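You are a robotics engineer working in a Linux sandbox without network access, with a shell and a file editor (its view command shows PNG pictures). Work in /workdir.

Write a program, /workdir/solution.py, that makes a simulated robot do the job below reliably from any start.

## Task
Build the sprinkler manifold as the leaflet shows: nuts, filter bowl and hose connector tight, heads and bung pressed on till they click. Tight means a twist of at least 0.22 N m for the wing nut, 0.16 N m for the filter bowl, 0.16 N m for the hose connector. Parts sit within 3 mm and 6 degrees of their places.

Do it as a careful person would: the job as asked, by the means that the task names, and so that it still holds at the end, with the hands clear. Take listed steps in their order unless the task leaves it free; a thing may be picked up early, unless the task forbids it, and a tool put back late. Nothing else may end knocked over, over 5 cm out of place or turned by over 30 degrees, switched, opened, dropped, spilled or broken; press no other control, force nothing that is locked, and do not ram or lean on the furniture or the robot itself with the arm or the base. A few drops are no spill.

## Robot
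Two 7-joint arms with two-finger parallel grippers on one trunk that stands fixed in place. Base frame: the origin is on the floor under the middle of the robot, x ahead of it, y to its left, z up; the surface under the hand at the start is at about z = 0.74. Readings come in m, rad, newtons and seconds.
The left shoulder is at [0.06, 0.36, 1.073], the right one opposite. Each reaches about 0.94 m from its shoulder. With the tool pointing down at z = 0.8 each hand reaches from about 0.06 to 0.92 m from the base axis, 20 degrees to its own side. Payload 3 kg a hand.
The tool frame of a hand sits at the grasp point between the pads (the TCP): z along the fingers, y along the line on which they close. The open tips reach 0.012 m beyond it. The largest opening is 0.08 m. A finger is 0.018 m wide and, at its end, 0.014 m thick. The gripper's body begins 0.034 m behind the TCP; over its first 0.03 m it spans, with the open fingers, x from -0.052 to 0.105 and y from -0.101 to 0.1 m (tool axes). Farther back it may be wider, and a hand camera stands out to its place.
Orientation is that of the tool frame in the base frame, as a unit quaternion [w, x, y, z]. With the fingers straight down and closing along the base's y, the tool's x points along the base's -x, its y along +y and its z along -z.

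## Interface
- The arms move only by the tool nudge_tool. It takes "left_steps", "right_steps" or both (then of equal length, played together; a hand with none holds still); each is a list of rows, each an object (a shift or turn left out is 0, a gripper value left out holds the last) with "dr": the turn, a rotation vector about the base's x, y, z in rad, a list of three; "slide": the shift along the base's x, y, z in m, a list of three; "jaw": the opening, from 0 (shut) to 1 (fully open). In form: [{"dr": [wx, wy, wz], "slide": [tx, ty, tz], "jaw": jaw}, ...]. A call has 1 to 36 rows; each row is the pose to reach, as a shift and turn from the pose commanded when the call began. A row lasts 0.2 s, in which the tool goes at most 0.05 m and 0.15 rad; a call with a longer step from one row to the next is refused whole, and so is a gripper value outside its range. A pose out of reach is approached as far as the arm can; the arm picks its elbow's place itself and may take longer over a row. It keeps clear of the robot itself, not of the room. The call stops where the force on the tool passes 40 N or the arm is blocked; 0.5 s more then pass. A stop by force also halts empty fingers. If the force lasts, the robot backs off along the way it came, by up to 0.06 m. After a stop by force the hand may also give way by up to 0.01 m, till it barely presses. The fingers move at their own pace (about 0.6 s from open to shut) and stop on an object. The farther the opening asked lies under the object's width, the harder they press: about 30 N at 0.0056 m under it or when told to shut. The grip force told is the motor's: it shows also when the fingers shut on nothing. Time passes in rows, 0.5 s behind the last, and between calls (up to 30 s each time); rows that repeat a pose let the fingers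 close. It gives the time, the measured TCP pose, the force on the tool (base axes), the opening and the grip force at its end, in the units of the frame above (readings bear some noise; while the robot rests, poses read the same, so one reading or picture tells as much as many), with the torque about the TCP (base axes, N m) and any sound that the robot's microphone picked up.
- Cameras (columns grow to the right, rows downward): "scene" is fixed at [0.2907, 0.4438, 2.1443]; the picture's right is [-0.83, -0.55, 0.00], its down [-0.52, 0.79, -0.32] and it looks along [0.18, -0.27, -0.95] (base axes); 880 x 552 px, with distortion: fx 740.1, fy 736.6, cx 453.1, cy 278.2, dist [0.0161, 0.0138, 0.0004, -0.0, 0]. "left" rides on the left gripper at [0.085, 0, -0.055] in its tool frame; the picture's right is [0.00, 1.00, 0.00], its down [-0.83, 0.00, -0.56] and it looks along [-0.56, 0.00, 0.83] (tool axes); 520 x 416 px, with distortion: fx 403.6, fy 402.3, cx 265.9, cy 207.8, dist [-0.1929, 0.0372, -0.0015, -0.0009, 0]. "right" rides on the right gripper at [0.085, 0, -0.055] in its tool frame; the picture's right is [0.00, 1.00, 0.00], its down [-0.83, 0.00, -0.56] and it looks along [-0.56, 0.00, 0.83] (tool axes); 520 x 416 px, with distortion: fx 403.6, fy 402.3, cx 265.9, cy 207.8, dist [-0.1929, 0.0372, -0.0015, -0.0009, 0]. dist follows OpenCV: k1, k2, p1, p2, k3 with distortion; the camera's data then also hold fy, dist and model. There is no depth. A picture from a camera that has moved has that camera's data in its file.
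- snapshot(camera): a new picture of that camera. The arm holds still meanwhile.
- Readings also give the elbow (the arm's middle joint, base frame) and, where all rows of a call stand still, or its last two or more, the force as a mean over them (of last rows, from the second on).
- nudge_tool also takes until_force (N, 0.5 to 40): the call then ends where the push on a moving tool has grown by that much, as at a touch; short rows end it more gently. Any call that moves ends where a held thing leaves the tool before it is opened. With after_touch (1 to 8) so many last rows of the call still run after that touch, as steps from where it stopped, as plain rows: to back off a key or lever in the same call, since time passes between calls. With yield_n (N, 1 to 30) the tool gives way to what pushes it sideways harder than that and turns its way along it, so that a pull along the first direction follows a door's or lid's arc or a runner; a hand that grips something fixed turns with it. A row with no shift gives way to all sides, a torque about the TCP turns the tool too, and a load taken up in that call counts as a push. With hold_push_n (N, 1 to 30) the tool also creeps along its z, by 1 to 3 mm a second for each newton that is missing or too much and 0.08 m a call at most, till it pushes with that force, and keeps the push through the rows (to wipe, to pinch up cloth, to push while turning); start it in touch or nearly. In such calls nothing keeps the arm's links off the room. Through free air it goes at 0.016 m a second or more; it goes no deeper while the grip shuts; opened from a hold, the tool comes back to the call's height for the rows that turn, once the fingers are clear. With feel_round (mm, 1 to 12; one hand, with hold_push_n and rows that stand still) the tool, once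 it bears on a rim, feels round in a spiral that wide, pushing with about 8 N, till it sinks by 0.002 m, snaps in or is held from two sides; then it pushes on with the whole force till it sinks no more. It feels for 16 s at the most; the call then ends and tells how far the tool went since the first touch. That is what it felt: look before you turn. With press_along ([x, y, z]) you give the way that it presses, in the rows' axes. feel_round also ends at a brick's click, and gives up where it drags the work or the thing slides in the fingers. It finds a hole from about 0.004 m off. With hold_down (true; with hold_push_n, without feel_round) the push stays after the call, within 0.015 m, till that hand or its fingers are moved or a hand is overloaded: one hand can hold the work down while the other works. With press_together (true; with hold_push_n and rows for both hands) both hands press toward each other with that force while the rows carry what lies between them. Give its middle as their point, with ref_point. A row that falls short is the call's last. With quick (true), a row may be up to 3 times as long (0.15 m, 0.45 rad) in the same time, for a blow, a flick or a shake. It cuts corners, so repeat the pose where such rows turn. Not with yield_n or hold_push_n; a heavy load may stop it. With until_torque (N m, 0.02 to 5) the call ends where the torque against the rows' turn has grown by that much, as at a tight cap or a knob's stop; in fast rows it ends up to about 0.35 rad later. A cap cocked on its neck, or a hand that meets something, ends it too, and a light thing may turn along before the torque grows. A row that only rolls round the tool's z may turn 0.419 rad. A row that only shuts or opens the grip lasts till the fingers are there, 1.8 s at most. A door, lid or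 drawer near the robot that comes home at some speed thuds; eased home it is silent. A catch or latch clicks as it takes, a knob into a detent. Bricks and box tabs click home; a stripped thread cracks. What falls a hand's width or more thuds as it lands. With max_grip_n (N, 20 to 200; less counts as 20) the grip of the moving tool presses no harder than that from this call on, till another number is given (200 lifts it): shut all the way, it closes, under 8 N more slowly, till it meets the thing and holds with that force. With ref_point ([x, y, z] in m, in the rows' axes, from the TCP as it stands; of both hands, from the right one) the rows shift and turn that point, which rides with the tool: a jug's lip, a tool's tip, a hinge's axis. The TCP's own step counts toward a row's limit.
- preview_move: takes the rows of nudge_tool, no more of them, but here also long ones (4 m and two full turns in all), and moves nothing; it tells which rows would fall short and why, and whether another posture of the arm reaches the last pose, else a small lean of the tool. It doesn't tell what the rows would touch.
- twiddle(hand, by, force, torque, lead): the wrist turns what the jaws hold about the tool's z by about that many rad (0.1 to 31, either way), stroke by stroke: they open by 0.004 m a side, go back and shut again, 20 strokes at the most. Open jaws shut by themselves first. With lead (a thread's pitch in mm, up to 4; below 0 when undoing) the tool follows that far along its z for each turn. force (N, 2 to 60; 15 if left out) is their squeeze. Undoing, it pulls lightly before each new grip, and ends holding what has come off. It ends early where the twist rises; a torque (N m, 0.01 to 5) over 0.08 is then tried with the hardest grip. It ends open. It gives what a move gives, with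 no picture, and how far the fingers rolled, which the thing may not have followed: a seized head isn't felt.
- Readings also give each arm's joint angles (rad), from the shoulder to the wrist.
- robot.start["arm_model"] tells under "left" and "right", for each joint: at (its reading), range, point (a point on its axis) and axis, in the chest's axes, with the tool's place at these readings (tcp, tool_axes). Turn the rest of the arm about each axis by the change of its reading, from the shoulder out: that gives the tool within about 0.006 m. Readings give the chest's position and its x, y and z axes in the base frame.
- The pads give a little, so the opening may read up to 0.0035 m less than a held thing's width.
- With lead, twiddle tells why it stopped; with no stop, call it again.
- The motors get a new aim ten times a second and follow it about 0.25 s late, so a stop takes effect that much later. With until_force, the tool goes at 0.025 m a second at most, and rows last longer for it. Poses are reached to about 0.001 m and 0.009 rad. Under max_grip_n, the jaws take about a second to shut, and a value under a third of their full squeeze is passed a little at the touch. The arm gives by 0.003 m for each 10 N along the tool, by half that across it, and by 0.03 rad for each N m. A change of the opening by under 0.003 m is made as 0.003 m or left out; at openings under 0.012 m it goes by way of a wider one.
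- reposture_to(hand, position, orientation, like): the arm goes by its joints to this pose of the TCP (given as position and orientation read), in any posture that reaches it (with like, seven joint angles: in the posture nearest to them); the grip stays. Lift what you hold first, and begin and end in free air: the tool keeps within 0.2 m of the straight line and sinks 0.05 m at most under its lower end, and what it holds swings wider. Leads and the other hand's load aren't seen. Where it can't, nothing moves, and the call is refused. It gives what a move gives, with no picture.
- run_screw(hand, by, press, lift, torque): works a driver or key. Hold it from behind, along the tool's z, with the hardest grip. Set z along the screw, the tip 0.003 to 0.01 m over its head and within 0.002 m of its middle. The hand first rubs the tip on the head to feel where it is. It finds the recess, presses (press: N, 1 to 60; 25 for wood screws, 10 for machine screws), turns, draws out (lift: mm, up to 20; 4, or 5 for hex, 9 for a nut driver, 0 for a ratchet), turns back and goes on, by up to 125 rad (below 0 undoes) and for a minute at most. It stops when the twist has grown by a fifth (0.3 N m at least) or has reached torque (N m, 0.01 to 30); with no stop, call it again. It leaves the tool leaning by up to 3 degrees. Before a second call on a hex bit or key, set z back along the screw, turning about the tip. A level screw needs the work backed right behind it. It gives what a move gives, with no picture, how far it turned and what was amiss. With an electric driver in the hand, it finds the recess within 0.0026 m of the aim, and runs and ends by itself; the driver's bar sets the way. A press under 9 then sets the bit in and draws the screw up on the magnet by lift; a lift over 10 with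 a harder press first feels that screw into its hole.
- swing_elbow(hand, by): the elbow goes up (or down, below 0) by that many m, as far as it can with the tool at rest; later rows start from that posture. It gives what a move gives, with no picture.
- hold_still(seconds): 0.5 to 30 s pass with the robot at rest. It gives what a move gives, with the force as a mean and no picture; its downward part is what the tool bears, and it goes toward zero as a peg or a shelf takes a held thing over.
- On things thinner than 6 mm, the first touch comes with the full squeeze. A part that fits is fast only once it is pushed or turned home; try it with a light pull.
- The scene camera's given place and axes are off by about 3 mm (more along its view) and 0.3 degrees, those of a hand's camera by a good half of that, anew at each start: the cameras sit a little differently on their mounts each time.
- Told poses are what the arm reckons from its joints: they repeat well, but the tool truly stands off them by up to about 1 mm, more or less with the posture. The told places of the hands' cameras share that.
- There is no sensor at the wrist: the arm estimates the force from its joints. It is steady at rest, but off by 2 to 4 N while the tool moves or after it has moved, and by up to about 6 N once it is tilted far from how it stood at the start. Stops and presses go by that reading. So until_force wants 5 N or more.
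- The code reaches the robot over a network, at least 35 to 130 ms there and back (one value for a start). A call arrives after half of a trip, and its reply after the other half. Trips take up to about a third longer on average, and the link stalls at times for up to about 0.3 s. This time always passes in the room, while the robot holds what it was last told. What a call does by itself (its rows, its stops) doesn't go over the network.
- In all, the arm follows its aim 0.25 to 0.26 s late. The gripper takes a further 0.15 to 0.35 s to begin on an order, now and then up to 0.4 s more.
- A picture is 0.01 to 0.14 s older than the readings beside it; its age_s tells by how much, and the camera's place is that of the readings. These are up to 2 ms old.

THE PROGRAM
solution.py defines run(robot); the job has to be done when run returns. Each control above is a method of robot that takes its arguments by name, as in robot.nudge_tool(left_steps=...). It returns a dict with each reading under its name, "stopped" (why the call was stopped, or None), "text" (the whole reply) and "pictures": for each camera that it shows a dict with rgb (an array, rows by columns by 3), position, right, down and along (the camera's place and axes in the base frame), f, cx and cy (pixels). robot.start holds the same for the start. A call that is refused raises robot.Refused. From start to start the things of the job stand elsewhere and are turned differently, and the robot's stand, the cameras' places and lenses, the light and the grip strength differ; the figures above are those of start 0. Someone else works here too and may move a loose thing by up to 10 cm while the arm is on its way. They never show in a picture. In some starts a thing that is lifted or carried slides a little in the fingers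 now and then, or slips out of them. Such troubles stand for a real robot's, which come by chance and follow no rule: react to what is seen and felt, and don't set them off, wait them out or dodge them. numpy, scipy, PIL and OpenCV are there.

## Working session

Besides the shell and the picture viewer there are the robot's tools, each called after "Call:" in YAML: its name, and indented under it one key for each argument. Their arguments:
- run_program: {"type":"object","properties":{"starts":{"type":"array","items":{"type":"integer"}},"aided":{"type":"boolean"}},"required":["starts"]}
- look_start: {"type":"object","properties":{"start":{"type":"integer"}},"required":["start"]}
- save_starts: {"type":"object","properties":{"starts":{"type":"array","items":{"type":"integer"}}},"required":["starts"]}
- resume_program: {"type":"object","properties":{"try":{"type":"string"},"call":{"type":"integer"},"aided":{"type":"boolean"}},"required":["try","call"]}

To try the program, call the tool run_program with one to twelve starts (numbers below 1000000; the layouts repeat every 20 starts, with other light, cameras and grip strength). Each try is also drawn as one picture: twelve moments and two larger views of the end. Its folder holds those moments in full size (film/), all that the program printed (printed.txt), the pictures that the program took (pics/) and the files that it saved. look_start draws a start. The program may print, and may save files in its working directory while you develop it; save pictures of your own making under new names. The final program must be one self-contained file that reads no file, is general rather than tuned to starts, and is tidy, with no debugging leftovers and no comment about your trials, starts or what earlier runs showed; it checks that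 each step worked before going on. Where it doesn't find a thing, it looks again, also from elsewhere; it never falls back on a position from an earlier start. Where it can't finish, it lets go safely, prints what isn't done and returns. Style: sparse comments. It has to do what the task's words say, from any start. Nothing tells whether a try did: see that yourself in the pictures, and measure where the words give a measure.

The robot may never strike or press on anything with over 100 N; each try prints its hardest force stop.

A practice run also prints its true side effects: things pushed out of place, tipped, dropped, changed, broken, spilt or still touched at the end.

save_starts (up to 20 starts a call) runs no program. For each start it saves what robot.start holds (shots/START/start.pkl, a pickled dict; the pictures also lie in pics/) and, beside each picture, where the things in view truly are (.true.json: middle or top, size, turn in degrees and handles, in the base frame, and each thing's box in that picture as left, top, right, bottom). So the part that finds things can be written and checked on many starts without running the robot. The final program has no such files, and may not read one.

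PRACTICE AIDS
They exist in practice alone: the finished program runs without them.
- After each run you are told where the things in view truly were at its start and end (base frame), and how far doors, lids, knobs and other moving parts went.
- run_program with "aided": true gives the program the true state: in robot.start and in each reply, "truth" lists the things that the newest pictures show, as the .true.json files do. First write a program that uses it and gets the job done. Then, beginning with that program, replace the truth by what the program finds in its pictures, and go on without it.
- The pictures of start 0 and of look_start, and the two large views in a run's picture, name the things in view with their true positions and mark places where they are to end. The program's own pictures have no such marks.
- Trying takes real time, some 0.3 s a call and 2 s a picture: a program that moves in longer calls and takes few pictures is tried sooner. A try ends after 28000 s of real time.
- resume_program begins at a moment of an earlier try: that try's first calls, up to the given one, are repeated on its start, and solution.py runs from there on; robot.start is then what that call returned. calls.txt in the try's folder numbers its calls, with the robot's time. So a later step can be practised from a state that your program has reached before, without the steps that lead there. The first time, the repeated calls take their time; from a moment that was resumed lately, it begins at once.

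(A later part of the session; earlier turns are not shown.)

```bash
cd /workdir; cat src/h_plan.py
```

```text
# ---------------------------------------------------------------- planning

PITCHES = (0, 10, 20, 30, 33, 35, 38, 41, 45, 50, -10, -20, -30, -38, -42, -45, -48, -51, -55)
GOOD_ENOUGH = 1.6


@dataclass
class Grasp:
    arm: Arm
    stance: np.ndarray
    hold: Pose
    point: np.ndarray
    width: float
    merit: float
    shape: Shape = None
    score: float = 0.0

    @property
    def endwise(self):
        return abs(self.hold.axis[1]) > 0.5

    def pitches_for(self, tilt):
        """The tool's pitches at which the held part has a tilt."""
        if self.endwise:
            return [self.stance[4:] @ level(self.stance[3])[:2]] * bool(tilt > 45)
        upright = np.degrees(np.arctan2(-self.hold.axis[0], -self.hold.axis[2]))
        return [pitch for pitch in {wrap(upright + tilt), wrap(upright - tilt)} if -60.5 < pitch < 56]


@dataclass
class Move:
    grasp: Grasp
    place: np.ndarray
    merit: float
    final: bool = False

    @property
    def landing(self):
        return tool_pose(self.place) * self.grasp.hold


class Planner:
    """Chooses hands and stances for one part among the things that stand about."""

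    def __init__(self, bench, arms, part, absent=(), added=()):
        self.bench, self.arms, self.part = bench, arms, part
        self.things = bench.obstacles(part, *absent) + list(added)
        self.overall = overall_relief(self.things)
        self.reliefs = {}

    def relief(self, point):
        key = tuple(np.round(point[:2] / 0.06))
        if key not in self.reliefs:
            self.reliefs[key] = Relief(self.things, np.array(key) * 0.06, 0.22)
        return self.reliefs[key]

    def merits(self, arm, stances, opening, most_strain=1.0):
        """Higher with more room, less lean and less strain; minus infinity where a stance will not do."""
        merits = np.full(len(stances), -np.inf)
        relief = self.relief(stances[0])
        left = np.flatnonzero(norm(stances[:, :3] - 0.2 * tool_axes(stances)[:, :, 2] - arm.shoulder) < 0.83)
        room = np.full(len(left), 8.0)
        for cloud, rise in ((finger_skin(opening), 0), (HAND.skin, 0.4)):
            if len(left):
                room = np.minimum(room, relief.room(placed(cloud, stances[left]), rise))
                left, room = left[room > 0], room[room > 0]
        if len(left):
            strain, wrist = arm.postures(stances[left])
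            clear = (self.overall.gaps(wrist, 32) > 0.06) & (self.overall.gaps(wrist, 64) > 0.035)
            askew = np.abs(stances[left, 3] - arm.bearing(stances[0, :3]))
            blind = relief.gaps(placed(np.linspace(0, CAMERA_AT, 15), stances[left]), 5) < 0
            merit = 5 - 5 / room - norm(stances[left, 4:]) / 25 - strain - askew / 250 - blind
            merits[left] = np.where(clear & (strain < most_strain), merit, -np.inf)
        return merits

    def best(self, arm, groups, opening):
        """The best stance of each group, with its merit."""
        merits = np.split(self.merits(arm, np.vstack(groups), opening), np.cumsum([len(g) for g in groups])[:-1])
        return [(m.max(), group[m.argmax()]) for group, m in zip(groups, merits)]

    def grasps(self, pose):
        part = self.part.at(pose)
        lying = 1 < pose.tilt < 179
        height, width = part.side_grip if lying else part.grip
        point = part.handle([0, 0, height])
        if part.toppled:
            point = point - pose.R[2] * (pose(point)[2] - part.bottom - 4.2 * MM)
        rise = min(9 * MM if pose.tilt > 1 else part.rise, pose(point)[2] - part.bottom - 1.4 * MM)
        ways = [(point, width, rise, 0, (0,) if part.rolled else PITCHES)]
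        if part.shape is NUT and pose.tilt < 1:
            ways.append((np.array([0, 0, 6 * MM]), 14.6 * MM, 4.4 * MM, 90, (0, 10, 20, -10, -20)))
        if part.shape is NUT and abs(pose.tilt - 90) < 5:
            ways += [(np.array([0, y, 9.5]) * MM, 19 * MM, (5.9 + y * pose.R[2, 1]) * MM, 90, (0, 10, -10))
                     for y in (-8.5, 8.5) if y * pose.R[2, 1] > -1]
        if lying and part.shape in (SCREEN, CONNECTOR, BUNG, HEAD):
            middle = np.array([0, 0, part.shape.height / 2])
            ways += [(middle, part.shape.height, min(9 * MM, pose(middle)[2] - floor - 1.6 * MM), 90, (0, 15, 30, -15, -30))
                     for floor in {round(part.bottom, 3), max(MAT_Z, round(part.bottom, 3))}]
        found = []
        for arm in self.arms:
            for point, width, rise, across, pitches in ways:
                yaws = arm.yaws(pose(point), 15 if part.round and not lying else 180, (pose * part.handle).yaw + across)
                groups = [reaching(pose(point) + max(0, MM - rise) * UP, pad_point(pitch, max(rise, MM)), yaws, pitch)
                          for pitch in pitches]
                if lying or part.shape is PIPE:
                    groups = [s[None] for group in groups for s in group]
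                found += [Grasp(arm, s, tool_pose(s).inverse() * pose, point, width, merit - across / 60)
                          for merit, s in self.best(arm, groups, width + 9 * MM) if np.isfinite(merit)]
        return found

    def placing(self, grasps, contact, tilts, yaw, final=False):
        """The best move that brings a part's grip point to contact(grasp, pitch), or None."""
        moves = []
        for arm in self.arms:
            options = []
            for g, tilt in ((g, tilt) for g in grasps if g.arm is arm for tilt in tilts):
                for pitch in g.pitches_for(tilt):
                    point = contact(g, pitch)
                    through = 0 if yaw is None else yaw - (tool_pose(stance(point, 0, pitch)) * g.hold).yaw
                    yaws = arm.yaws(point, 360 if yaw is not None else 15 if final else 30, through)
                    if len(yaws) and not (final and abs(pitch) > self.part.pitch):
                        options.append((g, (tilt ** 2 - tilts[0] ** 2) / (20 * tilts[-1] + 1), reaching(point, g.hold(g.point), yaws, pitch)))
            if options:
                best = self.best(arm, [option[2] for option in options], max(g.width for g, *_ in options) + 6 * MM)
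                moves += [Move(g, s, merit + g.merit - cost, final)
                          for (g, cost, _), (merit, s) in zip(options, best) if np.isfinite(merit)]
        return max(moves, key=lambda move: move.merit, default=None)

    def mounting(self, grasps):
        goal = self.bench.goal(self.part)
        return self.placing(grasps, lambda g, _: goal(g.point), [0], goal.yaw if self.part.shape is PIPE else None, True)

    def setting_down(self, grasps, spot, tilt, yaw=None):
        def contact(g, pitch):
            up = (tool_axes(stance(spot, 0, pitch)) @ g.hold.R)[2]
            return np.array([*spot[:2], MAT_Z - ((self.part.shape.corners - g.point) @ up).min()])

        raised = tilt == 0 and self.part.slack and (tool_pose(grasps[0].stance) * grasps[0].hold).tilt > 45
        move = self.placing(grasps, contact, np.array([0.3, 0.7, 1]) * self.part.slack if raised else [tilt], yaw)
        if move and self.relief(spot).gaps(move.landing(self.part.shape.skin) + 2 * MM * UP, 8) > 0:
            return move

    def spots(self, toward):
        """Free places on the mat, the handiest first."""
        frame = self.bench.frame
        spots = [(u, v, 0) for u in np.arange(-0.36, 0.37, 0.06) for v in (-0.125, -0.152, -0.175)]
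        spots += [(side * u, v, 0) for side in (-1, 1) for u in (0.26, 0.36) for v in (-0.06, 0.02, 0.1)]
        spots = frame(spots)
        free = [self.overall.gaps(spots[:, None] + MM * UP, margin) > 0 for margin in (32, 64)]
        edge = frame.inverse()(spots)[:, 1] < -0.16
        cost = norm((spots - toward)[:, :2]) + 0.1 * ~free[1] + 0.1 * edge
        return spots[[k for k in np.argsort(cost) if free[0][k]]]

    def next_move(self, pose, may_shift=True):
        """Mounts the part if one grasp will do; otherwise sets it down so that it gets closer to that."""
        part, grasps = self.part, self.grasps(pose)
        goal = self.bench.goal(part)
        best = self.mounting(grasps)
        if part.shape is PIPE:
            aims = [(0, goal.yaw)] * may_shift
        elif pose.tilt < 1:
            aims = [(0, None)] * may_shift
        elif pose.tilt < 179:
            aims = [(0, None)] + [(part.lying, self.bench.frame.yaw - 90 + by) for by in (0, 45, -45, 90, -90)] * may_shift
        else:
            aims = [(90, None)]
        spots = self.spots((pose.p + 2 * goal.p) * [1, 0.6, 1] / 3 - [0.1, 0, 0])
        for tilt, yaw in aims:
            if not grasps or (best and best.merit > GOOD_ENOUGH):
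                break
            moves = []
            for spot in spots[:24 if yaw is None or tilt == 0 else 6]:
                moves += filter(None, [self.setting_down(grasps, spot, tilt, yaw)])
                if len(moves) > 2 and max(move.merit for move in moves) > GOOD_ENOUGH + 2:
                    break
            for move in sorted(moves, key=lambda move: -move.merit)[:3]:
                if not best or best.merit < min(move.merit, GOOD_ENOUGH):
                    following = self.next_move(settled(part.at(move.landing)).pose, bool(pose.tilt > 179))
                    move.merit = min(move.merit, following.merit - 0.5) if following else -np.inf
                    if following and (not best or move.merit > best.merit):
                        best = move
        return best

    def clearings(self, away_from):
        """Moves that take the part out of the way, upright if it can be."""
        grasps = self.grasps(self.part.pose)
        spots = [spot for spot in self.spots(self.part.centre)
                 if norm((spot - away_from)[:, :2]).min() > 0.17 and norm(spot - self.part.centre) > 0.06]
        for tilt in dict.fromkeys((0, self.part.pose.tilt)) if grasps else ():
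            for spot in spots[:16]:
                move = self.setting_down(grasps, spot, tilt)
                if move and move.merit > GOOD_ENOUGH - 1:
                    yield move

    def stroke(self, options, opening, wanted, most_strain=1.0):
        """The best range of yaws for turning: options give the arm and a function from yaws to stances."""
        found = []
        for arm, stances in options:
            yaws = arm.yaws(stances(np.zeros(1))[0, :3], 5)
            merits = self.merits(arm, stances(yaws), opening, most_strain)
            for first in np.flatnonzero(np.isfinite(merits)):
                worst = np.minimum.accumulate(merits[first:])
                span = yaws[first:] - yaws[first]
                worth = np.where((span >= wanted[0]) & (span <= wanted[1]), worst + 1.5 * np.log(span + 1), -np.inf)
                found.append((worth.max(), arm, stances, yaws[first + worth.argmax()], yaws[first]))
        best = max(found, key=lambda entry: entry[0], default=(-np.inf,))
        return best[1:] if np.isfinite(best[0]) else None

    def gripping_stroke(self):
        part = self.part
        height, width, rise = (np.array([20, 31, 4.5]) * MM) if part.shape is CONNECTOR else (*part.grip, part.rise)
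        contact = self.bench.goal(part)([0, 0, height])
        options = [(arm, partial(reaching, contact, pad_point(pitch, rise), pitch=pitch))
                   for arm in self.arms for pitch in (0, 10, 20, 30, 40, -10, -20, -30, -40)]
        stroke = self.stroke(options, width + 7 * MM, (25, 150))
        return stroke and (*stroke, width)

    def fork_stroke(self):
        """Turning a wing nut between the finger tips, which lean in under the pipe's ports."""
        contact = self.bench.goal(self.part)([0, 0, FORK_HEIGHT + 2 * MM])
        leans = (10, 19, 24) if self.part.seat[0] < 0 else (19, 24)

        def stances(yaws, lean):
            s = stance(contact, yaws)
            s[..., 4:] = lean * level(self.bench.pipe.pose.yaw + 90)[:2]
            s[..., :3] -= tool_axes(s) @ [0, 0, 10 * MM]
            return s

        options = [(arm, partial(stances, lean=lean)) for arm in self.arms for lean in leans]
        return self.stroke(options, FORK_GAP, (210, 210)) or self.stroke(options, FORK_GAP, (210, 210), 1.2)

    def pressing(self):
        top = self.bench.goal(self.part)([0, 0, self.part.shape.height])
        found = [(*self.best(arm, [reaching(top, pad_point(pitch, 0), arm.yaws(top, 15), pitch)], 0)[0], arm)
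                 for arm in self.arms for pitch in (0, 12, 24, 36, -12, -24, -36)]
        merit, s, arm = max(found, key=lambda entry: entry[0])
        return (arm, s) if np.isfinite(merit) else None


def bulk(opening, *more):
    return thinned(np.vstack([HAND.skin, finger_skin(opening), *more]), 10 * MM)


def route(arm, goal, things, opening):
    """Stations to a goal: straight up, across just over what stands about, and straight down."""
    relief = overall_relief(things)
    cloud = np.vstack([bulk(arm.opening), bulk(opening), *(arm.hold(part.shape.skin) for part in arm.load)])
    clearance = 0.018 if arm.part else 0.035
    start = arm.at
    middle = (start + goal) / 2 * [1, 1, 1, 1, 0, 0]
    hub = np.r_[arm.shoulder[:2] + 0.62 * level(arm.bearing(middle[:3]))[:2], middle[2:]]
    early, late = np.r_[start[:3], goal[3:]], np.r_[goal[:3], start[3:]]
    options = []
    for via in ([], [middle], [late], [early], [start * [1, 1, 1, 1, 0, 0], goal * [1, 1, 1, 1, 0, 0]], [hub]):
        path = np.vstack([start, between([start, *via, goal], 0.02 if arm.part else 0.035, 7.4)])
        need = path[:, 2] - relief.gaps(placed(cloud, path), 12) + clearance
        wrist = arm.postures(path)[1]
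        need = np.maximum(need, path[:, 2] + np.maximum(0.07 - relief.gaps(wrist, 32), 0.045 - relief.gaps(wrist, 64)))
        need[[0, -1]] = np.maximum(need[[0, -1]], path[[0, -1], 2])
        steps = np.arange(len(path))
        path[:, 2] = (need - 0.02 * np.maximum(np.abs(steps[:, None] - steps) - 2, 0)).max(1)
        strain = np.minimum(arm.postures(path)[0], 3)
        options.append((np.maximum(strain - max(1, strain[0], strain[-1]), 0).sum(), path))
        if options[-1][0] == 0:
            break
    path = min(options, key=lambda option: option[0])[1]
    return [path[0], *path, path[-1], goal]


def viewpoint(arms, thing, things, yaws, distances=(0.19, 0.23, 0.28, 0.34, 0.42)):
    """The arm and stance that show a thing best from about one of the yaws."""
    relief, cloud = overall_relief([thing, *things]), bulk(0.08)
    distance, yaw, pitch = (a.ravel() for a in np.meshgrid(distances, yaws, (-12, 0, 12, 24, 36)))
    stances = stance(thing.centre, yaw, pitch)
    axes = tool_axes(stances)
    stances[:, :3] -= axes @ CAMERA_AT + distance[:, None] * (axes @ CAMERA_ALONG)
    cost = distance * 12 + np.abs(pitch + 6) / 25 + np.abs(yaw - yaws[0]) / 90
    cost[relief.gaps(placed(cloud, stances), 12) < 0.03] = np.inf
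    sample = thing.pose(thinned(thing.shape.skin, thing.shape.radius / 2))
    near = [other for other in things if norm(other.centre - thing.centre) < 0.12 + other.shape.radius]
    options = []
    for arm in arms:
        strain, wrist = arm.postures(stances)
        total = np.where((strain < 1) & (relief.gaps(wrist, 64) > 0.06), cost + strain + 0.5 * arm.parked, np.inf)
        for k in np.argsort(total)[:25]:
            hidden = covered(sample, tool_pose(stances[k])(CAMERA_AT), near, -MM).mean()
            options.append((total[k] + 5 * hidden, arm, stances[k]))
    total, arm, s = min(options, key=lambda option: option[0])
    return (arm, s) if np.isfinite(total) else None
```

```bash
cd /workdir; cat src/g_arm.py src/f_room.py src/e_bench.py
```

```text
# ---------------------------------------------------------------- arms

def stance_of(pose, near_yaw):
    lean = unit(pose.axis[:2]) * np.degrees(np.arccos(np.clip(-pose.R[2, 2], -1, 1)))
    upright = turn(np.radians([-lean[1], lean[0], 0])) @ pose.R
    return np.array([*pose.p, near_yaw + wrap(heading(upright[:, 1]) - 90 - near_yaw), *lean])


class Arm:
    def __init__(self, robot, side):
        self.robot, self.side = robot, side
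        self.sign = 1 if side == "left" else -1
        model = robot.start["arm_model"][side]
        chest = Pose(robot.start["chest position"], np.array(robot.start["chest axes"]).T)
        self.q0, self.limits = np.array(model["at"]), np.array(model["range"])
        self.points, self.axes = chest(model["point"]), unit(np.array(model["axis"]) @ chest.R.T)
        self.home = chest * Pose(model["tcp"], np.array(model["tool_axes"]).T)
        self.shoulder = self.points[0]
        self.mount = Pose()
        self.part = self.hold = self.grasp = None
        self.touching = self.parked = False
        self.read(robot.start)
        self.at, self.doubt = stance_of(self.pose, 0), 1.0

    def read(self, reply):
        w, x, y, z = reply[self.side + "_orientation"]
        self.pose = Pose(reply[self.side + "_position"], Rotation.from_quat([x, y, z, w]).as_matrix())
        self.opening = reply[self.side + "_opening"]
        self.joints = np.array(reply[self.side + "_joint angles"])
        self.force = np.array(reply[self.side + "_force"])  #DEV
        self.torque = np.array(reply[self.side + "_ft_torque"])  #DEV
        self.stopped = reply["stopped"] or ""
        self.snapped = any(sound in str(reply.get("heard", "")) for sound in ("snap", "click"))
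        self.reply = reply  #DEV
        if reply.get("heard"): note("   heard", reply["heard"], reply["t"])  #DEV

    @property
    def load(self):
        return [self.part.at(self.pose * self.hold, self.grasp.shape)] if self.part else []

    @property
    def contorted(self):
        """Whether the elbow has drifted sideways or the wrist has flipped."""
        return abs(self.joints[2]) > 1 - 0.4 * abs(self.joints[1]) or self.joints[5] < 0.1

    def bearing(self, p):
        return heading(np.asarray(p) - self.shoulder)

    def yaws(self, p, step, through=0.0):
        """The yaws within the wrist's range at a place."""
        middle = self.bearing(p) - 45 * self.sign
        yaws = through + step * np.arange(-720 // step, 720 // step)
        return yaws[np.abs(yaws - middle) < 165]

    def forward(self, q):
        n = len(q)
        R, t = np.tile(np.eye(3), (n, 1, 1)), np.zeros((n, 3))
        points, axes = np.zeros((n, 7, 3)), np.zeros((n, 7, 3))
        for j in range(7):
            points[:, j], axes[:, j] = R @ self.points[j] + t, R @ self.axes[j]
            R = R @ turn(np.outer(q[:, j] - self.q0[j], self.axes[j]))
            t = points[:, j] - R @ self.points[j]
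        return R @ self.home.p + t, R @ self.home.R, points, axes

    def solve(self, stances):
        """Elbow-up joint angles for each stance, the error that is left, and the joints' places and axes."""
        p, goal = stances[:, :3], tool_axes(stances)
        swing = self.bearing(p - 0.2 * goal[:, :, 2])
        q = np.tile([0.0, 0.5, 0.0, 1.7, 0.0, 0.9, 0.0], (len(p), 1))
        q[:, 0] = np.radians(swing) * self.axes[0, 2]
        q[:, 6] = np.radians(stances[:, 3] - swing) * np.sign(self.axes[6, 2])
        ease = np.array([1, 1, 0.15, 1, 1, 1, 1])
        for _ in range(20):
            tcp, R, points, axes = self.forward(q)
            error = np.hstack([p - tcp, 0.2 * rotvec(goal @ R.transpose(0, 2, 1))])
            J = np.concatenate([np.cross(axes, tcp[:, None] - points), 0.2 * axes], 2) * ease[:, None]
            step = (J @ np.linalg.solve(J.transpose(0, 2, 1) @ J + 2e-4 * np.eye(6), error[..., None]))[..., 0] * ease
            q += step / np.maximum(1, np.abs(step).max(1, keepdims=True) / 0.4)
            q[:, 3] = np.maximum(q[:, 3], 0.55)
        return q, norm(error), points, axes

    def postures(self, stances):
        """How strained the arm is in each stance (over 1: too much), and points in its wrist."""
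        q, error, points, axes = self.solve(stances)
        margin = np.minimum(q - self.limits[:, 0], self.limits[:, 1] - q).min(1)
        strain = np.max([error / MM, (0.5 - margin) / 0.36, (1.0 - q[:, 3]) / 0.3,
                         (0.75 - q[:, 5]) / 0.4, (np.abs(q[:, 4]) - 1.0) / 0.6], axis=0)
        flange, wrist, sideways = stances[:, :3] - 0.2 * tool_axes(stances)[:, :, 2], points[:, 5], 0.05 * axes[:, 5]
        return strain, np.stack([flange, wrist + sideways, wrist - sideways, 0.7 * wrist + 0.3 * points[:, 3]], 1)

    def send(self, path, jaw=None, **options):
        """Runs one call and returns the rest of the path, if it was cut short.

        Rows count from the commanded pose, which is tracked here and corrected by the readings.
        """
        turns = rotvec(tool_axes(path) @ tool_axes(self.at).T)
        rows = [{"slide": (s[:3] - self.at[:3]).tolist(), "dr": dr.tolist()} for s, dr in zip(path, turns)]
        if jaw is not None:
            rows[0]["jaw"] = float(np.clip(jaw / 0.08, 0, 1))
        self.parked = False
        self.read(self.robot.nudge_tool(**{self.side + "_steps": rows}, **options))
        away = norm(path[:, :3] - self.pose.p) + np.abs(wrap(path[:, 3] - stance_of(self.pose, 0)[3])) * 2 * MM
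        measured = stance_of(self.pose, path[away.argmin(), 3] if self.stopped else path[-1, 3])
        error = measured - path[-1]
        if not self.stopped and not self.touching and (norm(error[:3]) > 0.008 or norm(error[3:]) > 4):
            self.stopped = FELL_SHORT
        if self.stopped:
            self.at, self.doubt = measured, 1.0
        else:
            share = 0 if self.touching else self.doubt / (self.doubt + 1)
            self.at, self.doubt = path[-1] + share * error, self.doubt * (1 - share) + 0.03
        if SLIPPED in self.stopped and self.part:
            raise Trouble(f"the {self.part.name} slipped out of the hand")
        return path[away.argmin():]

    def move(self, *stations, jaw=None, step=0.03, angle=7.5, **options):
        """Goes through the stations; returns whether a touch or a twist that was asked for stopped it."""
        path, repeats = between([self.at, *stations], step, angle), 0
        while len(path):
            rest, path = self.send(path[:36], jaw, **options), path[36:]
            if "asked" in self.stopped or ("force" in self.stopped and "until_force" in options):
                return True
            nearly = self.stopped == FELL_SHORT and len(between([self.at, rest[-1]], 0.005, 3)) < 6
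            if self.stopped: note("  STOP", self.stopped[:90], self.at, rest[-1], self.joints)  #DEV
            if (nearly or SLIPPED in self.stopped) and repeats < 2:
                path, repeats = between([self.at, *rest, *path], step, angle), repeats + 1
            elif self.stopped:
                raise Trouble(f"the {self.side} arm was stopped: {self.stopped}")
        return False

    def reposture(self, s):
        x, y, z, w = Rotation.from_matrix(tool_axes(s)).as_quat().tolist()
        like = self.solve(s[None])[0][0].tolist()
        self.read(self.robot.reposture_to(hand=self.side, position=s[:3].tolist(), orientation=[w, x, y, z], like=like))
        self.at, self.doubt = stance_of(self.pose, s[3]), 1.0

    def rise(self, by, **options):
        return self.move(moved(self.at, by * UP), **options)

    def roll(self, yaw):
        self.move(np.r_[self.at[:3], yaw, self.at[4:]], angle=20)

    def jaws(self, opening, **options):
        self.send(self.at[None], opening, **options)

    def let_go(self, opening):
        self.part = self.hold = None
        self.jaws(opening)
        self.touching = False


# ---------------------------------------------------------------- room for the hand

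class Relief:
    """Heights of things round a place, widened by each of some margins (mm)."""

    def __init__(self, things, centre, half=0.2, cell=MM, margins=(1, 2, 3, 5, 8)):
        self.origin, self.cell = np.array(centre[:2]) - half, cell
        count = int(2 * half / cell)
        top = np.zeros((count, count), np.float32)
        for thing in things:
            for piece, planes in zip(thing.shape.pieces, thing.shape.planes):
                cells = (thing.pose(piece)[:, :2] - self.origin) / cell
                (i, j), (k, m) = np.clip([cells.min(0) - 1, cells.max(0) + 2], 0, count).astype(int)
                xy = np.stack(np.mgrid[i:k, j:m], -1) * cell + self.origin
                normals = planes[:, :3] @ thing.pose.R.T
                side = xy @ normals[:, :2].T + planes[:, 3] - normals @ thing.pose.p - norm(normals[:, :2]) * cell / 2
                rise = np.where(np.abs(normals[:, 2]) < 1e-6, 1e-6, normals[:, 2])
                upper, lower = (-side / rise)[..., rise > 0].min(-1), (-side / rise)[..., rise < 0].max(-1)
                upper = np.minimum(upper, thing.pose(piece)[:, 2].max())
                top[i:k, j:m] = np.maximum(top[i:k, j:m], np.where(upper >= lower, upper, 0))
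        self.tops = {}
        for margin in margins:
            width = 2 * round(margin * MM / cell) + 1
            self.tops[margin] = cv2.dilate(top, cv2.getStructuringElement(cv2.MORPH_ELLIPSE, (width, width)))

    def gaps(self, points, margin):
        cells = ((points[..., :2] - self.origin) / self.cell + 0.5).astype(int).clip(0, len(self.tops[margin]) - 1)
        return (points[..., 2] - self.tops[margin][cells[..., 0], cells[..., 1]]).min(-1)

    def room(self, points, rise):
        """For each cloud of points the widest margin it keeps sideways; rise is the share kept below."""
        room, left = np.zeros(len(points)), np.arange(len(points))
        for margin in self.tops:
            left = left[self.gaps(points[left], margin) > (0.6 + rise * margin) * MM]
            room[left] = margin
        return room


def overall_relief(things):
    return Relief(things, (0.7, 0), 0.8, 4 * MM, (12, 32, 64))


def placed(points, stances):
    axes = tool_axes(stances).transpose(0, 2, 1).astype(np.float32)
    return points.astype(np.float32) @ axes + stances[:, None, :3].astype(np.float32)


def finger_skin(opening):
    return np.vstack([finger.pose(FINGER.skin) for finger in fingers(Pose(), opening)])


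def pad_point(pitch, rise):
    """The middle of a pad at a height over its lowest corner, in the tool frame."""
    sin, cos = np.sin(np.radians(abs(pitch))) + 1e-6, np.cos(np.radians(pitch))
    rise = min(rise / MM, 9 * (sin + cos)) + 0.01
    inset = (min(18, rise / sin) + max(0, (rise - 18 * cos) / sin)) / 2
    return np.array([np.copysign(9 - inset, pitch) if inset < 9 else 0, 0, 12 - (rise - inset * sin) / cos]) * MM


# ---------------------------------------------------------------- what is known of the bench

class Bench:
    def __init__(self):
        self.slab = Thing("slab", SLAB, None, "pale")
        self.block = Thing("riser block", BLOCK, None, "wood")
        self.frame = Pose([0.72, 0, MAT_Z], about_z(-90))
        self.parts = parts_in_order()
        self.pipe = self.parts[0]
        self.tints = {}

    @property
    def lead(self):
        """The thing by which the assembly is followed."""
        return self.pipe if self.pipe.mounted else self.slab

    def things(self, *but):
        things = [self.slab, self.block, *self.parts]
        if self.slab.pose:
            things.append(Thing("leaflet", LEAFLET, self.frame))
        return [thing for thing in things if thing.pose and thing.name not in [other.name for other in but]]

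    def obstacles(self, *but):
        return self.things(*but) + [Thing("mat", MAT, self.frame), Thing("table", TABLE, self.frame)]

    def loose(self):
        return [part for part in self.parts if not part.mounted]

    def under(self, head):
        return next(part for part in self.parts if part.is_riser and part.seat[0] == head.seat[0])

    def goal(self, part):
        base = self.slab.pose * Pose([0, 0, SLAB_TOP * MM])
        if part.shape is PIPE:
            return base
        if part.shape is HEAD and self.under(part).mounted:
            foot = self.under(part).pose(part.seat - self.under(part).seat)
        else:
            foot = (base if part.shape is NUT else self.pipe.pose)(part.seat)
        return Pose(foot, about_z(base.yaw + 90))

    def see(self, camera, shot):
        """Adds colour classes to a shot, with the mat as the reference."""
        grid = np.stack(np.meshgrid(*[np.arange(1.5, n, 4) for n in shot.size]), -1)
        u, v, _ = cv2.resize(self.frame.inverse()(shot.ground(grid, TABLE_Z)), shot.size).transpose(2, 0, 1)
        shot.bench = (np.abs(u) < 0.62) & (v > (-0.208 if self.slab.pose else -0.3)) & (v < 0.45)
        soft = cv2.GaussianBlur(shot.rgb.astype(np.float32), (0, 0), 0.8) + 8
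        bare = soft[(np.abs(u) < 0.43) & (np.abs(v) < 0.18) & ~shot.draw(self.things() + shot.blinds, 5)][::5]
        if camera in self.tints:
            bare = unclipped(bare, self.tints[camera])
            bare = bare[np.ptp(np.log(bare / self.tints[camera]), axis=1) < 0.09]
        else:
            sound = bare[bare.max(1) < WHITE]
            bare = unclipped(bare, np.median(sound[sound[:, 0] >= np.percentile(sound[:, 0], 85)], axis=0))
            bare = bare[bare[:, 1] >= np.median(bare[:, 1])]
        if len(bare) > 500 or camera not in self.tints:
            self.tints[camera] = np.median(bare[bare[:, 1] >= np.percentile(bare[:, 1], 20)], axis=0)
        shot.colours = colour_classes(unclipped(soft, self.tints[camera]), self.tints[camera])
        return shot

    def astray(self, shots):
        """Loose parts that the shots should show but don't."""
        gone = []
        for part in (part for part in self.loose() if part.pose):
            views = [shot.shows(part, self.things(part)) for shot in shots if shot.faces(part)]
            views = [colour for colour, visible in views if visible > 0.7]
            if views and min(views) < 0.15:
                gone.append(part)
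                note("  astray", part.name, views)  #DEV
        return gone

    def stud(self, nut, shot, load=()):
        """How far a nut's stud is seen from where it is thought to be, and how well it is seen."""
        stud = Thing("stud", STUD, self.goal(nut))
        pose, score = fit(stud, [shot], freedom((0.7, 0.7, 0)), [*self.things(self.slab, *load), *load])
        return pose.p - stud.pose.p, score

    def on_studs(self, shot):
        return max(self.stud(part, shot)[1] for part in self.parts if part.shape is NUT) > 0.5

    def shift(self, old, new):
        """Moves the slab with all that is mounted on it, as one of these has moved."""
        change = Pose(new.p, about_z(new.yaw - old.yaw)) * Pose(-old.p)
        for thing in (self.slab, *(part for part in self.parts if part.mounted)):
            thing.pose = change * thing.pose

    def refind(self, thing, shots):
        """The pose of the slab or the block, found anew if it is not where it was."""
        known = self.things(thing)
        score, _ = judged(thing, [Clues(shot, thing.colour, known) for shot in shots], known, slide=1, spin=0.5)
        better = [guess for other, guess in self.guesses(thing, shots) if other > max(0.5, score + 0.04)]
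        if better or score < 0.6: note("  refind", thing.name, score, [(g.pose.p - thing.pose.p) * 1000 for g in better[:1]])  #DEV
        return better[0].pose if better else thing.pose

    def strangers(self, shots, near):
        """Whether the shots agree that something unknown lies near a place."""
        places = []
        for shot in shots:
            odd = np.any([shot.colours[part.colour] for part in self.parts[1:]], axis=0) & shot.bench
            odd &= ~shot.draw(self.things() + shot.blinds, 9)
            _, _, stats, middles = cv2.connectedComponentsWithStats(cv2.erode(odd.astype(np.uint8), np.ones((3, 3))))
            for area, place in zip(stats[1:, 4], shot.ground(middles, MAT_Z + 0.01)[1:]):
                if area * (norm(place - shot.pose.p) / shot.K[0, 0]) ** 2 > 110e-6 and norm(place - near) < 0.13:
                    places.append(place)
        if places: note("  strangers", self.frame.inverse()(places) * 1000)  #DEV
        return bool(places)

    def supports(self, thing, doubt):
        """Heights on which a thing may rest, when its place is known to within some doubt."""
        if not isinstance(thing, Part):
            return [MAT_Z]
        if thing.mounted:
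            return [MAT_Z + SLAB_TOP * MM]
        sunk = thing.is_riser and thing.pose.tilt < 1
        heights = []
        for pose, half, top in ((self.block.pose, (0.085, 0.025), 6 if sunk else 24),
                                (self.slab.pose, (0.17, 0.055), SLAB_TOP), (self.frame, (0.45, 1), 0)):
            beyond = (np.abs(pose.inverse()(thing.centre)[:2]) - half).max() if pose else 1
            if beyond < doubt:
                heights.append(MAT_Z + top * MM)
            if beyond < -doubt:
                return heights
        return heights + [TABLE_Z]

    def find(self, wanted, shots, least=0.5):
        """Places the wanted things that the shots show, the surest first."""
        for bar in (0.7, 0.62, least):
            missing = [thing for thing in wanted if not thing.pose]
            guesses, taken = [], []
            for shape, colour in dict.fromkeys((thing.shape, thing.colour) for thing in missing):
                kin = [thing for thing in missing if thing.shape is shape and thing.colour == colour]
                guesses += [(score, guess, kin) for score, guess in self.guesses(kin[0], shots)]
            for score, guess, kin in sorted(guesses, key=lambda entry: -entry[0]):
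                free = [thing for thing in kin if not thing.pose]
                if score > (bar if taken else least) and free and not any(same_patch(guess, t, shots) for t in taken):
                    free[0].pose = guess.pose
                    free[0].score = score  #DEV
                    taken.append(free[0])
            if not taken:
                break

    def guesses(self, thing, shots, near=None, colour=None):
        known = self.things(thing)
        clues = [Clues(shot, colour or thing.colour, known) for shot in shots]
        found = candidates(thing, clues, known, self.supports, near)
        if thing.is_riser and self.block.pose:
            for hole in self.block.pose([(x, 0, 6 * MM) for x in (-0.06, 0, 0.06)]):
                if near is None or norm((hole - near)[:2]) < 0.03:
                    found.append(judged(thing.at(Pose(hole)), clues, known))
        return sorted(found, key=lambda pair: -pair[0])


def same_patch(a, b, shots):
    if norm(a.centre - b.centre) > a.shape.radius + b.shape.radius + 0.03:
        return False
    masks = [(shot.draw([a]), shot.draw([b])) for shot in shots if shot.faces(a) and shot.faces(b)]
    return bool(masks) and min((m & n).sum() / max(1, min(m.sum(), n.sum())) for m, n in masks) > 0.45
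```

```bash
cd /workdir; cat src/b_shapes.py; cat src/z_dev.py; cat x6.py; cat l1.sh; cat build.sh; cat rp.py
```

```text
# ---------------------------------------------------------------- shapes (drawn in mm)

def ring(radius, z, x=0.0, y=0.0, count=32):
    a = (np.arange(count) + 0.5) * 2 * np.pi / count
    return np.column_stack([x + radius * np.cos(a), y + radius * np.sin(a), np.full(count, float(z))])


def drum(radius, bottom, top, *more, x=0.0, y=0.0):
    return np.vstack([ring(r, z, x, y) for r, z in ((radius, bottom), (radius, top), *more)])


def barrel(radius, left, right, height):
    return drum(radius, left, right)[:, [2, 1, 0]] + [0, 0, height]


def brick(xs, ys, zs):
    return np.array([(x, y, z) for x in xs for y in ys for z in zs], float)


def thinned(points, cell):
    return points[np.unique((points / cell).round(), axis=0, return_index=True)[1]]


class Shape:
    """A union of convex pieces; marks are level circles drawn on them, such as bores."""

    def __init__(self, *pieces, marks=(), step=1.5 * MM):
        self.pieces = [np.array(piece, float) * MM for piece in pieces]
        self.marks, self.step = marks, step
        self.hulls = [ConvexHull(piece) for piece in self.pieces]
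        self.planes = [np.unique(hull.equations.round(7), axis=0) for hull in self.hulls]
        self.corners = np.vstack(self.pieces)
        self.middle = (self.corners.min(0) + self.corners.max(0)) / 2
        self.radius = norm(self.corners - self.middle).max()
        self.height = self.corners[:, 2].max()

    @cached_property
    def edges(self):
        """Points on the edges, each with its direction and the normals of its two faces."""
        edges = []
        for hull in self.hulls:
            normals = hull.equations[:, :3]
            for i, (corners, others) in enumerate(zip(hull.simplices, hull.neighbors)):
                for k, j in enumerate(others):
                    if j > i and normals[i] @ normals[j] < 0.9999:
                        a, b = hull.points[np.delete(corners, k)]
                        count, way = int(np.ceil(norm(b - a) / self.step)), unit(b - a)
                        edges += [(a + (b - a) * (n + 0.5) / count, way, normals[i], normals[j]) for n in range(count)]
        for mark, facing in self.marks:
            for a, b in zip(mark * MM, np.roll(mark, 1, 0) * MM):
                edges.append(((a + b) / 2, unit(b - a), facing * UP, facing * UP))
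        edges = np.array(edges)
        depth = np.min([(edges[:, 0] @ e[:, :3].T + e[:, 3]).max(1) for e in self.planes], 0)
        return edges[depth > -0.3 * MM]

    @cached_property
    def skin(self):
        points = []
        for hull in self.hulls:
            for a, b, c in hull.points[hull.simplices]:
                count = int(max(norm(b - a), norm(c - a), norm(c - b)) / (3 * self.step)) + 1
                m, n = np.triu_indices(count + 1)
                points.append(a + (np.outer(m, b - a) + np.outer(count - n, c - a)) / count)
        return np.vstack([thinned(np.vstack(points), 3 * self.step), thinned(self.corners, 2 * MM)])

    def squeezed(self, across, share):
        M = np.eye(3) + (share - 1) * np.outer(across, across)
        return Shape(*(piece @ M / MM for piece in self.pieces), marks=[(mark @ M, side) for mark, side in self.marks])

    def outline(self, eye):
        """Points and directions of the edges that face the eye."""
        view = eye - self.edges[:, 0]
        first, second = ((view * self.edges[:, k]).sum(1) > 0 for k in (2, 3))
        cosine = (self.edges[:, 2] * self.edges[:, 3]).sum(1)
        crease = (cosine < 0.75) | (cosine > 0.99995)
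        return self.edges[(first != second) | (crease & first), :2].transpose(1, 0, 2)

    def hides(self, points, eye, margin):
        hidden = np.zeros(len(points), bool)
        way = eye - points
        near = norm(np.cross(self.middle - points, unit(way))) < self.radius + abs(margin)
        if near.any():
            for e in self.planes:
                gap, slope = points[near] @ e[:, :3].T + e[:, 3] - margin, way[near] @ e[:, :3].T
                cross = -gap / np.where(np.abs(slope) < 1e-9, 1e-9, slope)
                enter = np.where(slope < -1e-9, cross, 0).max(1).clip(0)
                hidden[near] |= enter < np.where(slope < -1e-9, 1, cross).min(1).clip(None, 1)
        return hidden


PORTS = dict(connector=-138, filter=-80, long=-20, short=35, medium=90, bung=140)
RISERS = dict(short=(80, "green"), medium=(100, "blue"), long=(120, "red"))
PORT_TOP, SLAB_TOP, STUD_TOP, LUG_TOP = 46, 25, 47, 6
STUD_X, STUD_Y, LUG_Y = 46, -35.7, -36
WING = [(6, 2.7), (12.2, 4.8), (16.9, 12.6), (15.8, 19), (9.9, 19), (6, 9.5)]

STUD = Shape(drum(2.9, -8, 15.8, (2.1, 16.8)), step=0.5 * MM)
SLAB = Shape(brick((-169.7, 169.7), (-54.7, 54.7), (0, SLAB_TOP - 1.4)),
             *(STUD.corners / MM + (x, STUD_Y, SLAB_TOP + LUG_TOP) for x in (-STUD_X, STUD_X)))
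PIPE = Shape(barrel(12.5, -150, 150, 16),
             *(barrel(15.5, x - 17.5, x + 17.5, 16) for x in PORTS.values()),
             *(drum(14.5, 15, PORT_TOP, x=x) for name, x in PORTS.items() if name != "filter"),
             drum(23, 31, 35.6, x=PORTS["filter"]), drum(16.6, 25, PORT_TOP, x=PORTS["filter"]),
             *(brick((x - 12, x + 12), (-48, 0), (0, LUG_TOP)) for x in (-STUD_X, STUD_X)),
             marks=[(ring(12.3 if name == "filter" else 10.3, PORT_TOP, x), 1) for name, x in PORTS.items()]
             + [(ring(3.6, LUG_TOP, x, LUG_Y, 16), 1) for x in (-STUD_X, STUD_X)])
NUT = Shape(drum(7.3, 0, 9.5), *([(x, s * y, z) for y, z in WING for x in (-1.5, 1.5)] for s in (-1, 1)),
            marks=[(ring(3.5, 0, count=16), -1), (ring(3.5, 9.5, count=16), 1)], step=MM)
SCREEN = Shape(drum(11.8, 0, 53, (10.8, 54)))
BOWL = Shape(drum(21, 0, 60, (17, 64)), marks=[(ring(17.3, 0), -1)])
CONNECTOR = Shape(drum(10, 0, 14), drum(16, 13, 26), drum(8, 25, 44, (6.5, 48)))
BUNG = Shape(drum(10, 0, 14), drum(14.5, 13, 24.5, (13, 26)))
GROMMET = Shape(drum(10, 0, 14), drum(14.5, 13, 23), marks=[(ring(6.2, 23), 1), (ring(6.2, 0), -1)])
HEAD = Shape(drum(8.5, 0, 14), drum(13, 13, 22, (4, 26)), marks=[(ring(4.6, 0), -1)])
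BLOCK = Shape(brick((-85, 85), (-25, 25), (0, 24)))

# These three are drawn round the slab's middle.
MAT = Shape(brick((-450, 450), (-202, 386), (-12, 0)))
TABLE = Shape(brick((-750, 750), (-222, 500), (-40, -12)))
LEAFLET = Shape([(x, y, z) for x in (-214, 214) for y, z in ((166, 0), (316, 274), (330, 0))])

FINGER = Shape(brick((-9, 9), (0, 14.5), (-6, 12)),
               np.vstack([brick((-9, 9), (6, 14.5), (6,)), brick((-10.5, 10.5), (11, 25.5), (-22, -34))]))
HAND = Shape(np.vstack([brick((-21, 21), (-102, 102), (-34,)), brick((-32, 32), (-102, 102), (-95,))]),
             brick((-53, -28), (-18, 18), (-46, -82)),
             brick((-13, 13), (-13, 13), (-13, 13)) @ turn([0, -0.594, 0]).T + [92, 0, -65],
             np.vstack([brick((22, 32), (-6, 6), (-88,)), brick((85, 95), (-6, 6), (-60,)), [(85, 0, -75)]]),
             drum(46, -95, -160), step=2 * MM)


def riser_shape(length):
    return Shape(drum(5.75, 0, 19), drum(12, 18, 26), drum(6.75, 25, length - 8.5),
                 drum(4.4, length - 10, length - 1, (3.6, length)))


class Thing:
    round = is_riser = False

    def __init__(self, name, shape, pose=None, colour=None):
        self.name, self.shape, self.pose, self.colour = name, shape, pose, colour

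    @property
    def centre(self):
        return self.pose(self.shape.middle)

    @property
    def bottom(self):
        return self.pose(self.shape.corners)[:, 2].min()

    def at(self, pose, shape=None):
        twin = object.__new__(type(self))
        twin.__dict__.update(self.__dict__, pose=pose, shape=shape or self.shape)
        return twin


class Part(Thing):
    """A loose part. Lengths are given in mm.

    seat: its foot's place on the pipe; rim: the height of what it goes into or over.
    grip, side_grip: the height on its axis and the width at which it is taken standing and lying.
    rise: how far the fingers may reach below the grip; lying: its tilt on its side.
    slack: the tilt from which it rights itself; pitch: the most that the hand may lean to mount it.
    push: the force that takes it home.
    """

    def __init__(self, name, shape, colour, seat, rim, grip, rise=9, side_grip=None, lying=90, slack=0,
                 pitch=32, push=0):
        super().__init__(name, shape, None, colour)
        self.seat, self.rim, self.rise = np.array(seat) * MM, rim * MM, rise * MM
        self.grip, self.side_grip = np.array(grip) * MM, np.array(side_grip or grip) * MM
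        self.lying, self.slack, self.pitch, self.push = lying, slack, pitch, push
        self.round, self.clicks = shape not in (NUT, PIPE), shape in (BUNG, HEAD)
        self.is_riser = name.endswith("riser")
        self.handle = Pose([PORTS["long"] * MM, 0, 0], about_z(90)) if shape is PIPE else Pose()
        self.mounted = self.clicked = self.done = False

    @property
    def rolled(self):
        """Whether this is a wing nut that has sunk onto one wing."""
        return self.shape is NUT and abs(self.pose.R[2, 1]) > 0.15

    @property
    def toppled(self):
        return self.rolled or (self.shape is NUT and 100 < self.pose.tilt < 140)


def parts_in_order():
    def port(name, z):
        return PORTS[name], 0, z

    parts = [Part("pipe", PIPE, "brown", (0, 0, 0), STUD_TOP - SLAB_TOP, (39.5, 29), rise=6.5)]
    parts += [Part(f"{side} wing nut", NUT, "pale", (x, STUD_Y, LUG_TOP), STUD_TOP - SLAB_TOP, (14.5, 33),
                   rise=7.5, slack=35)
              for side, x in (("left", -STUD_X), ("right", STUD_X))]
    parts += [Part("filter screen", SCREEN, "yellow", port("filter", 36), PORT_TOP, (45, 23.5), slack=8),
              Part("filter bowl", BOWL, "black", port("filter", 36), PORT_TOP, (50, 42), side_grip=(45, 42), slack=12),
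              Part("bung", BUNG, "pale", port("bung", 32.4), PORT_TOP, (20, 28), rise=5.5, slack=12, push=34),
              Part("hose connector", CONNECTOR, "orange", port("connector", 32), PORT_TOP, (38, 16),
                   side_grip=(19.5, 31), slack=10)]
    parts += [Part(f"{name} riser's grommet", GROMMET, "black", port(name, 33), PORT_TOP, (19, 29), rise=4.5,
                   lying=79, slack=12, push=27) for name in RISERS]
    parts += [Part(f"{name} riser", riser_shape(length), "pale", port(name, 38), 56, (length - 24, 13.5),
                   lying=90 + np.degrees(5.25 / (length - 35)), pitch=56, push=34)
              for name, (length, _) in RISERS.items()]
    parts += [Part(f"{colour} head", HEAD, colour, port(name, length + 29), length + 38, (17.5, 25),
                   lying=75, slack=10, pitch=48, push=34) for name, (length, colour) in RISERS.items()]
    return parts


def fingers(tool, opening):
    return [Thing("finger", FINGER, tool * Pose([0, side * opening / 2, 0], about_z(90 - 90 * side)))
            for side in (1, -1)]




import os, pickle, json, sys, time  #DEVFILE
CFG = json.load(open('/workdir/cfg.json'))
LOG = open('log.txt', 'w')


class Counted:
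    def __init__(self, robot):
        self.robot, self.n = robot, 0
        self.start, self.Refused = robot.start, robot.Refused

    def __getattr__(self, name):
        def call(**k):
            self.n += 1
            return getattr(self.robot, name)(**k)
        return call


def plain(v):
    return ('Pose', v.p, v.R) if isinstance(v, Pose) else v


def unplain(v):
    return Pose(*v[1:]) if isinstance(v, tuple) and len(v) == 3 and isinstance(v[0], str) and v[0] == 'Pose' else v


def state_of(job):
    b = job.bench
    pack = lambda o, skip: {k: plain(v) for k, v in o.__dict__.items() if k not in skip}
    return dict(n=job.robot.n, frame=plain(b.frame), tints=dict(b.tints), things=[pack(t, ('shape',)) for t in (b.slab, b.block, *b.parts)],
                arms=[dict(pack(a, ('robot', 'part', 'reply', 'grasp')), held=a.part and a.part.name, g=a.part and (a.grasp.stance, a.grasp.point, a.grasp.width, a.grasp.score), t=a.reply['t']) for a in job.arms])


def restore(bench, arms, S):
    bench.frame, bench.tints = unplain(S['frame']), S['tints']
    for t, d in zip((bench.slab, bench.block, *bench.parts), S['things']):
        t.__dict__.update({k: unplain(v) for k, v in d.items() if k in ('pose', 'mounted', 'done', 'clicked', 'score')})
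    for a, d in zip(arms, S['arms']):
        a.__dict__.update({k: unplain(v) for k, v in d.items()})
        a.part = next((p for p in bench.parts if p.name == d['held']), None); a.reply = {'t': d['t']}
        if a.part:
            g = d.get('g') or (a.at, np.array([0, 0, a.part.grip[0]]), a.part.grip[1], 0.7)
            a.grasp = Grasp(a, g[0], a.hold, g[1], g[2], 0, a.part.shape.squeezed(a.hold.R[1], a.opening / .029) if a.part.shape is GROMMET else a.part.shape, g[3])


def checkpoint(job, part):
    note('==', part.name, 'call', job.robot.n, 't', max(a.reply['t'] for a in job.arms), 'cpu', round(time.process_time()))
    pickle.dump(state_of(job), open('cp_%d.pkl' % job.robot.n, 'wb'))
    if part.name == CFG.get('stop'): raise Trouble('dev stop')


def keep(job, arm, picture):
    LOG.write('[%d]' % job.robot.n)
    job.pics = getattr(job, 'pics', 0) + 1
    pickle.dump((job.pics, arm.side, {k: v for k, v in picture.items() if k != 'rgb'}, state_of(job)), open('shots.pkl', 'ab'))


Job.checkpoint, Job.keep = checkpoint, keep
_Job = Job
_init = Job.__init__


def init(self, robot):
    robot = Counted(robot)
    if 'arm_model' in robot.start and not CFG.get('resume'):
        return _init(self, robot)
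    S = pickle.load(open(CFG['resume'], 'rb'))
    self.robot, self.bench, self.arms = robot, Bench(), [object.__new__(Arm) for _ in range(2)]
    restore(self.bench, self.arms, S); robot.n = S['n']
    for a in self.arms: a.robot = robot
    self.stale = self.troubled = False


Job.__init__ = init


def dev_hook(job):
    if CFG.get('exp'):
        exec(compile(open('/workdir/' + CFG['exp']).read(), 'exp', 'exec'), globals())
        if not experiment(job):
            for p in job.bench.parts: p.done = True
    return job
import traceback
T0=time.time(); LIMIT=CFG.get('minutes',24)*60
_ga=Counted.__getattr__
class Over(BaseException): pass
def _limited(self,name):
    if time.time()-T0>LIMIT: note('TIME',self.n); raise SystemExit
    return _ga(self,name)
Counted.__getattr__=_limited
def experiment(job):
    B=job.bench; n=int(os.getcwd().split('start')[-1])
    exec(CFG.get('vary',''),globals(),{'n':n,'G':globals()})
    job.attempt(job.begin,2)
    first=CFG.get('first',{}).get(str(n),1)
    for p in [B.pipe]+B.parts[first:]:
        job.checkpoint(p)
        try: job.attempt(partial(job.mount,p),6)
        except Exception: note('!!CRASH',traceback.format_exc()[-700:]); job.troubled=True
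        if not p.done: note('!!FAILED',p.name)
    note('wall',round((time.time()-T0)/60,1))
#!/bin/bash
X=${X:-'strangers|hover|fork .*False|^ ?\[-?[\d.]+ '} W=${W:-125} python3 lg.py "$@" | sed -E 's/^ push/;/; s/^ pressed/;P/; s/np.float64//g' | tr '\n' ' ' | sed 's/==/\n/g; s/  */ /g' | cut -c1-${C:-1500}; echo
#!/bin/bash
# ./build.sh [final] ; cfg.json: {"resume": path, "stop": part name}
cd /workdir
if [ "$1" == final ]; then cat src/[a-y]_*.py | grep -v '#DEV$' | sed -E 's/^( *).*#DEVLINE (.*)$/\1\2/' > solution.py
else cat src/*.py > solution.py; echo "${1:-{\}}" > cfg.json; fi
python3 -c "compile(open('solution.py').read(),'s','exec')"
"""./py rp.py RUN calls [thing] [crop] : overlay + classes for pictures of a run"""
from vis import *
import sys, os
_src=open('src/z_dev.py').read()
exec(_src[_src.index('def plain'):_src.index('def checkpoint')])
def rundir(r): return sorted(glob.glob('runs/%s*'%r))[0] if '_' not in r else 'runs/'+r
def records(r):
    d=rundir(r); out={}
    with open(d+'/shots.pkl','rb') as f:
        while True:
            try: n,side,pic,S=pickle.load(f)
            except EOFError: break
            out[S['n']]=(d,side,pic,S)
    F=[f for f in sorted(glob.glob(d+'/pics/*.png'),key=lambda f:int(f.split('/')[-1].split('_')[0])) if '/000_' not in f]
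    for k,f in zip(list(out)[::-1],F[::-1]): out[k][3]['file']=f
    return out
def picfile(rec):
    d,side,pic,S=rec
    return S['file']
def world(rec):
    d,side,pic,S=rec
    B=Bench(); A=[object.__new__(Arm) for _ in range(2)]; restore(B,A,S); arm=A[side=='right']
    p=dict(pic); p['rgb']=cv2.imread(picfile(rec))[:,:,::-1]
    shot=B.see(side,Shot(p,arm.mount,fingers(arm.pose,arm.opening)))
    return B,A,arm,shot
if __name__=='__main__':
    R=records(sys.argv[1])
    if len(sys.argv)<3: print({k:v[1][0] for k,v in R.items()}); sys.exit()
    ims=[];lab=[]
    mode=sys.argv[5] if len(sys.argv)>5 else 'oc'
    for k in [int(a) for a in sys.argv[2].split(',')]:
        B,A,arm,shot=world(R[k])
        things=[t for t in B.things(*arm.load) if t.name!='leaflet']+arm.load
        crop=int(sys.argv[4]) if len(sys.argv)>4 and sys.argv[4]!='0' else None
        if len(sys.argv)>3 and sys.argv[3]: things.sort(key=lambda t:t.name!=sys.argv[3])
        sc=max(1,round(200/crop)) if crop else 1
        def cut(im):
            im=cv2.resize(im[::-1,::-1],None,fx=sc,fy=sc,interpolation=cv2.INTER_NEAREST)
            if crop:
                c=(shot.project(things[0].centre)*sc).astype(int); h=crop*sc
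                im=cv2.copyMakeBorder(im,2*h,2*h,2*h,2*h,cv2.BORDER_CONSTANT); c=c.clip(-h,np.array(shot.size)*sc+h)+2*h; im=im[c[1]-h:c[1]+h,c[0]-h:c[0]+h]
            return im[::-1,::-1].copy()
        if 'r' in mode: ims.append(cut(shot.rgb[::-1,::-1,::-1])); lab.append(str(k))
        if 'o' in mode: ims.append(overlay(shot,things,scale=sc,crop=crop,gamma=0.7)); lab.append(str(k))
        if 'c' in mode: ims.append(cut(classes(shot))); lab.append(str(k))
    mont(ims,'v/a.png',min(len(ims),4 if ims[0].shape[1]<450 else 3) if len(ims)!=4 or ims[0].shape[1]<450 else 2,1,lab)
```

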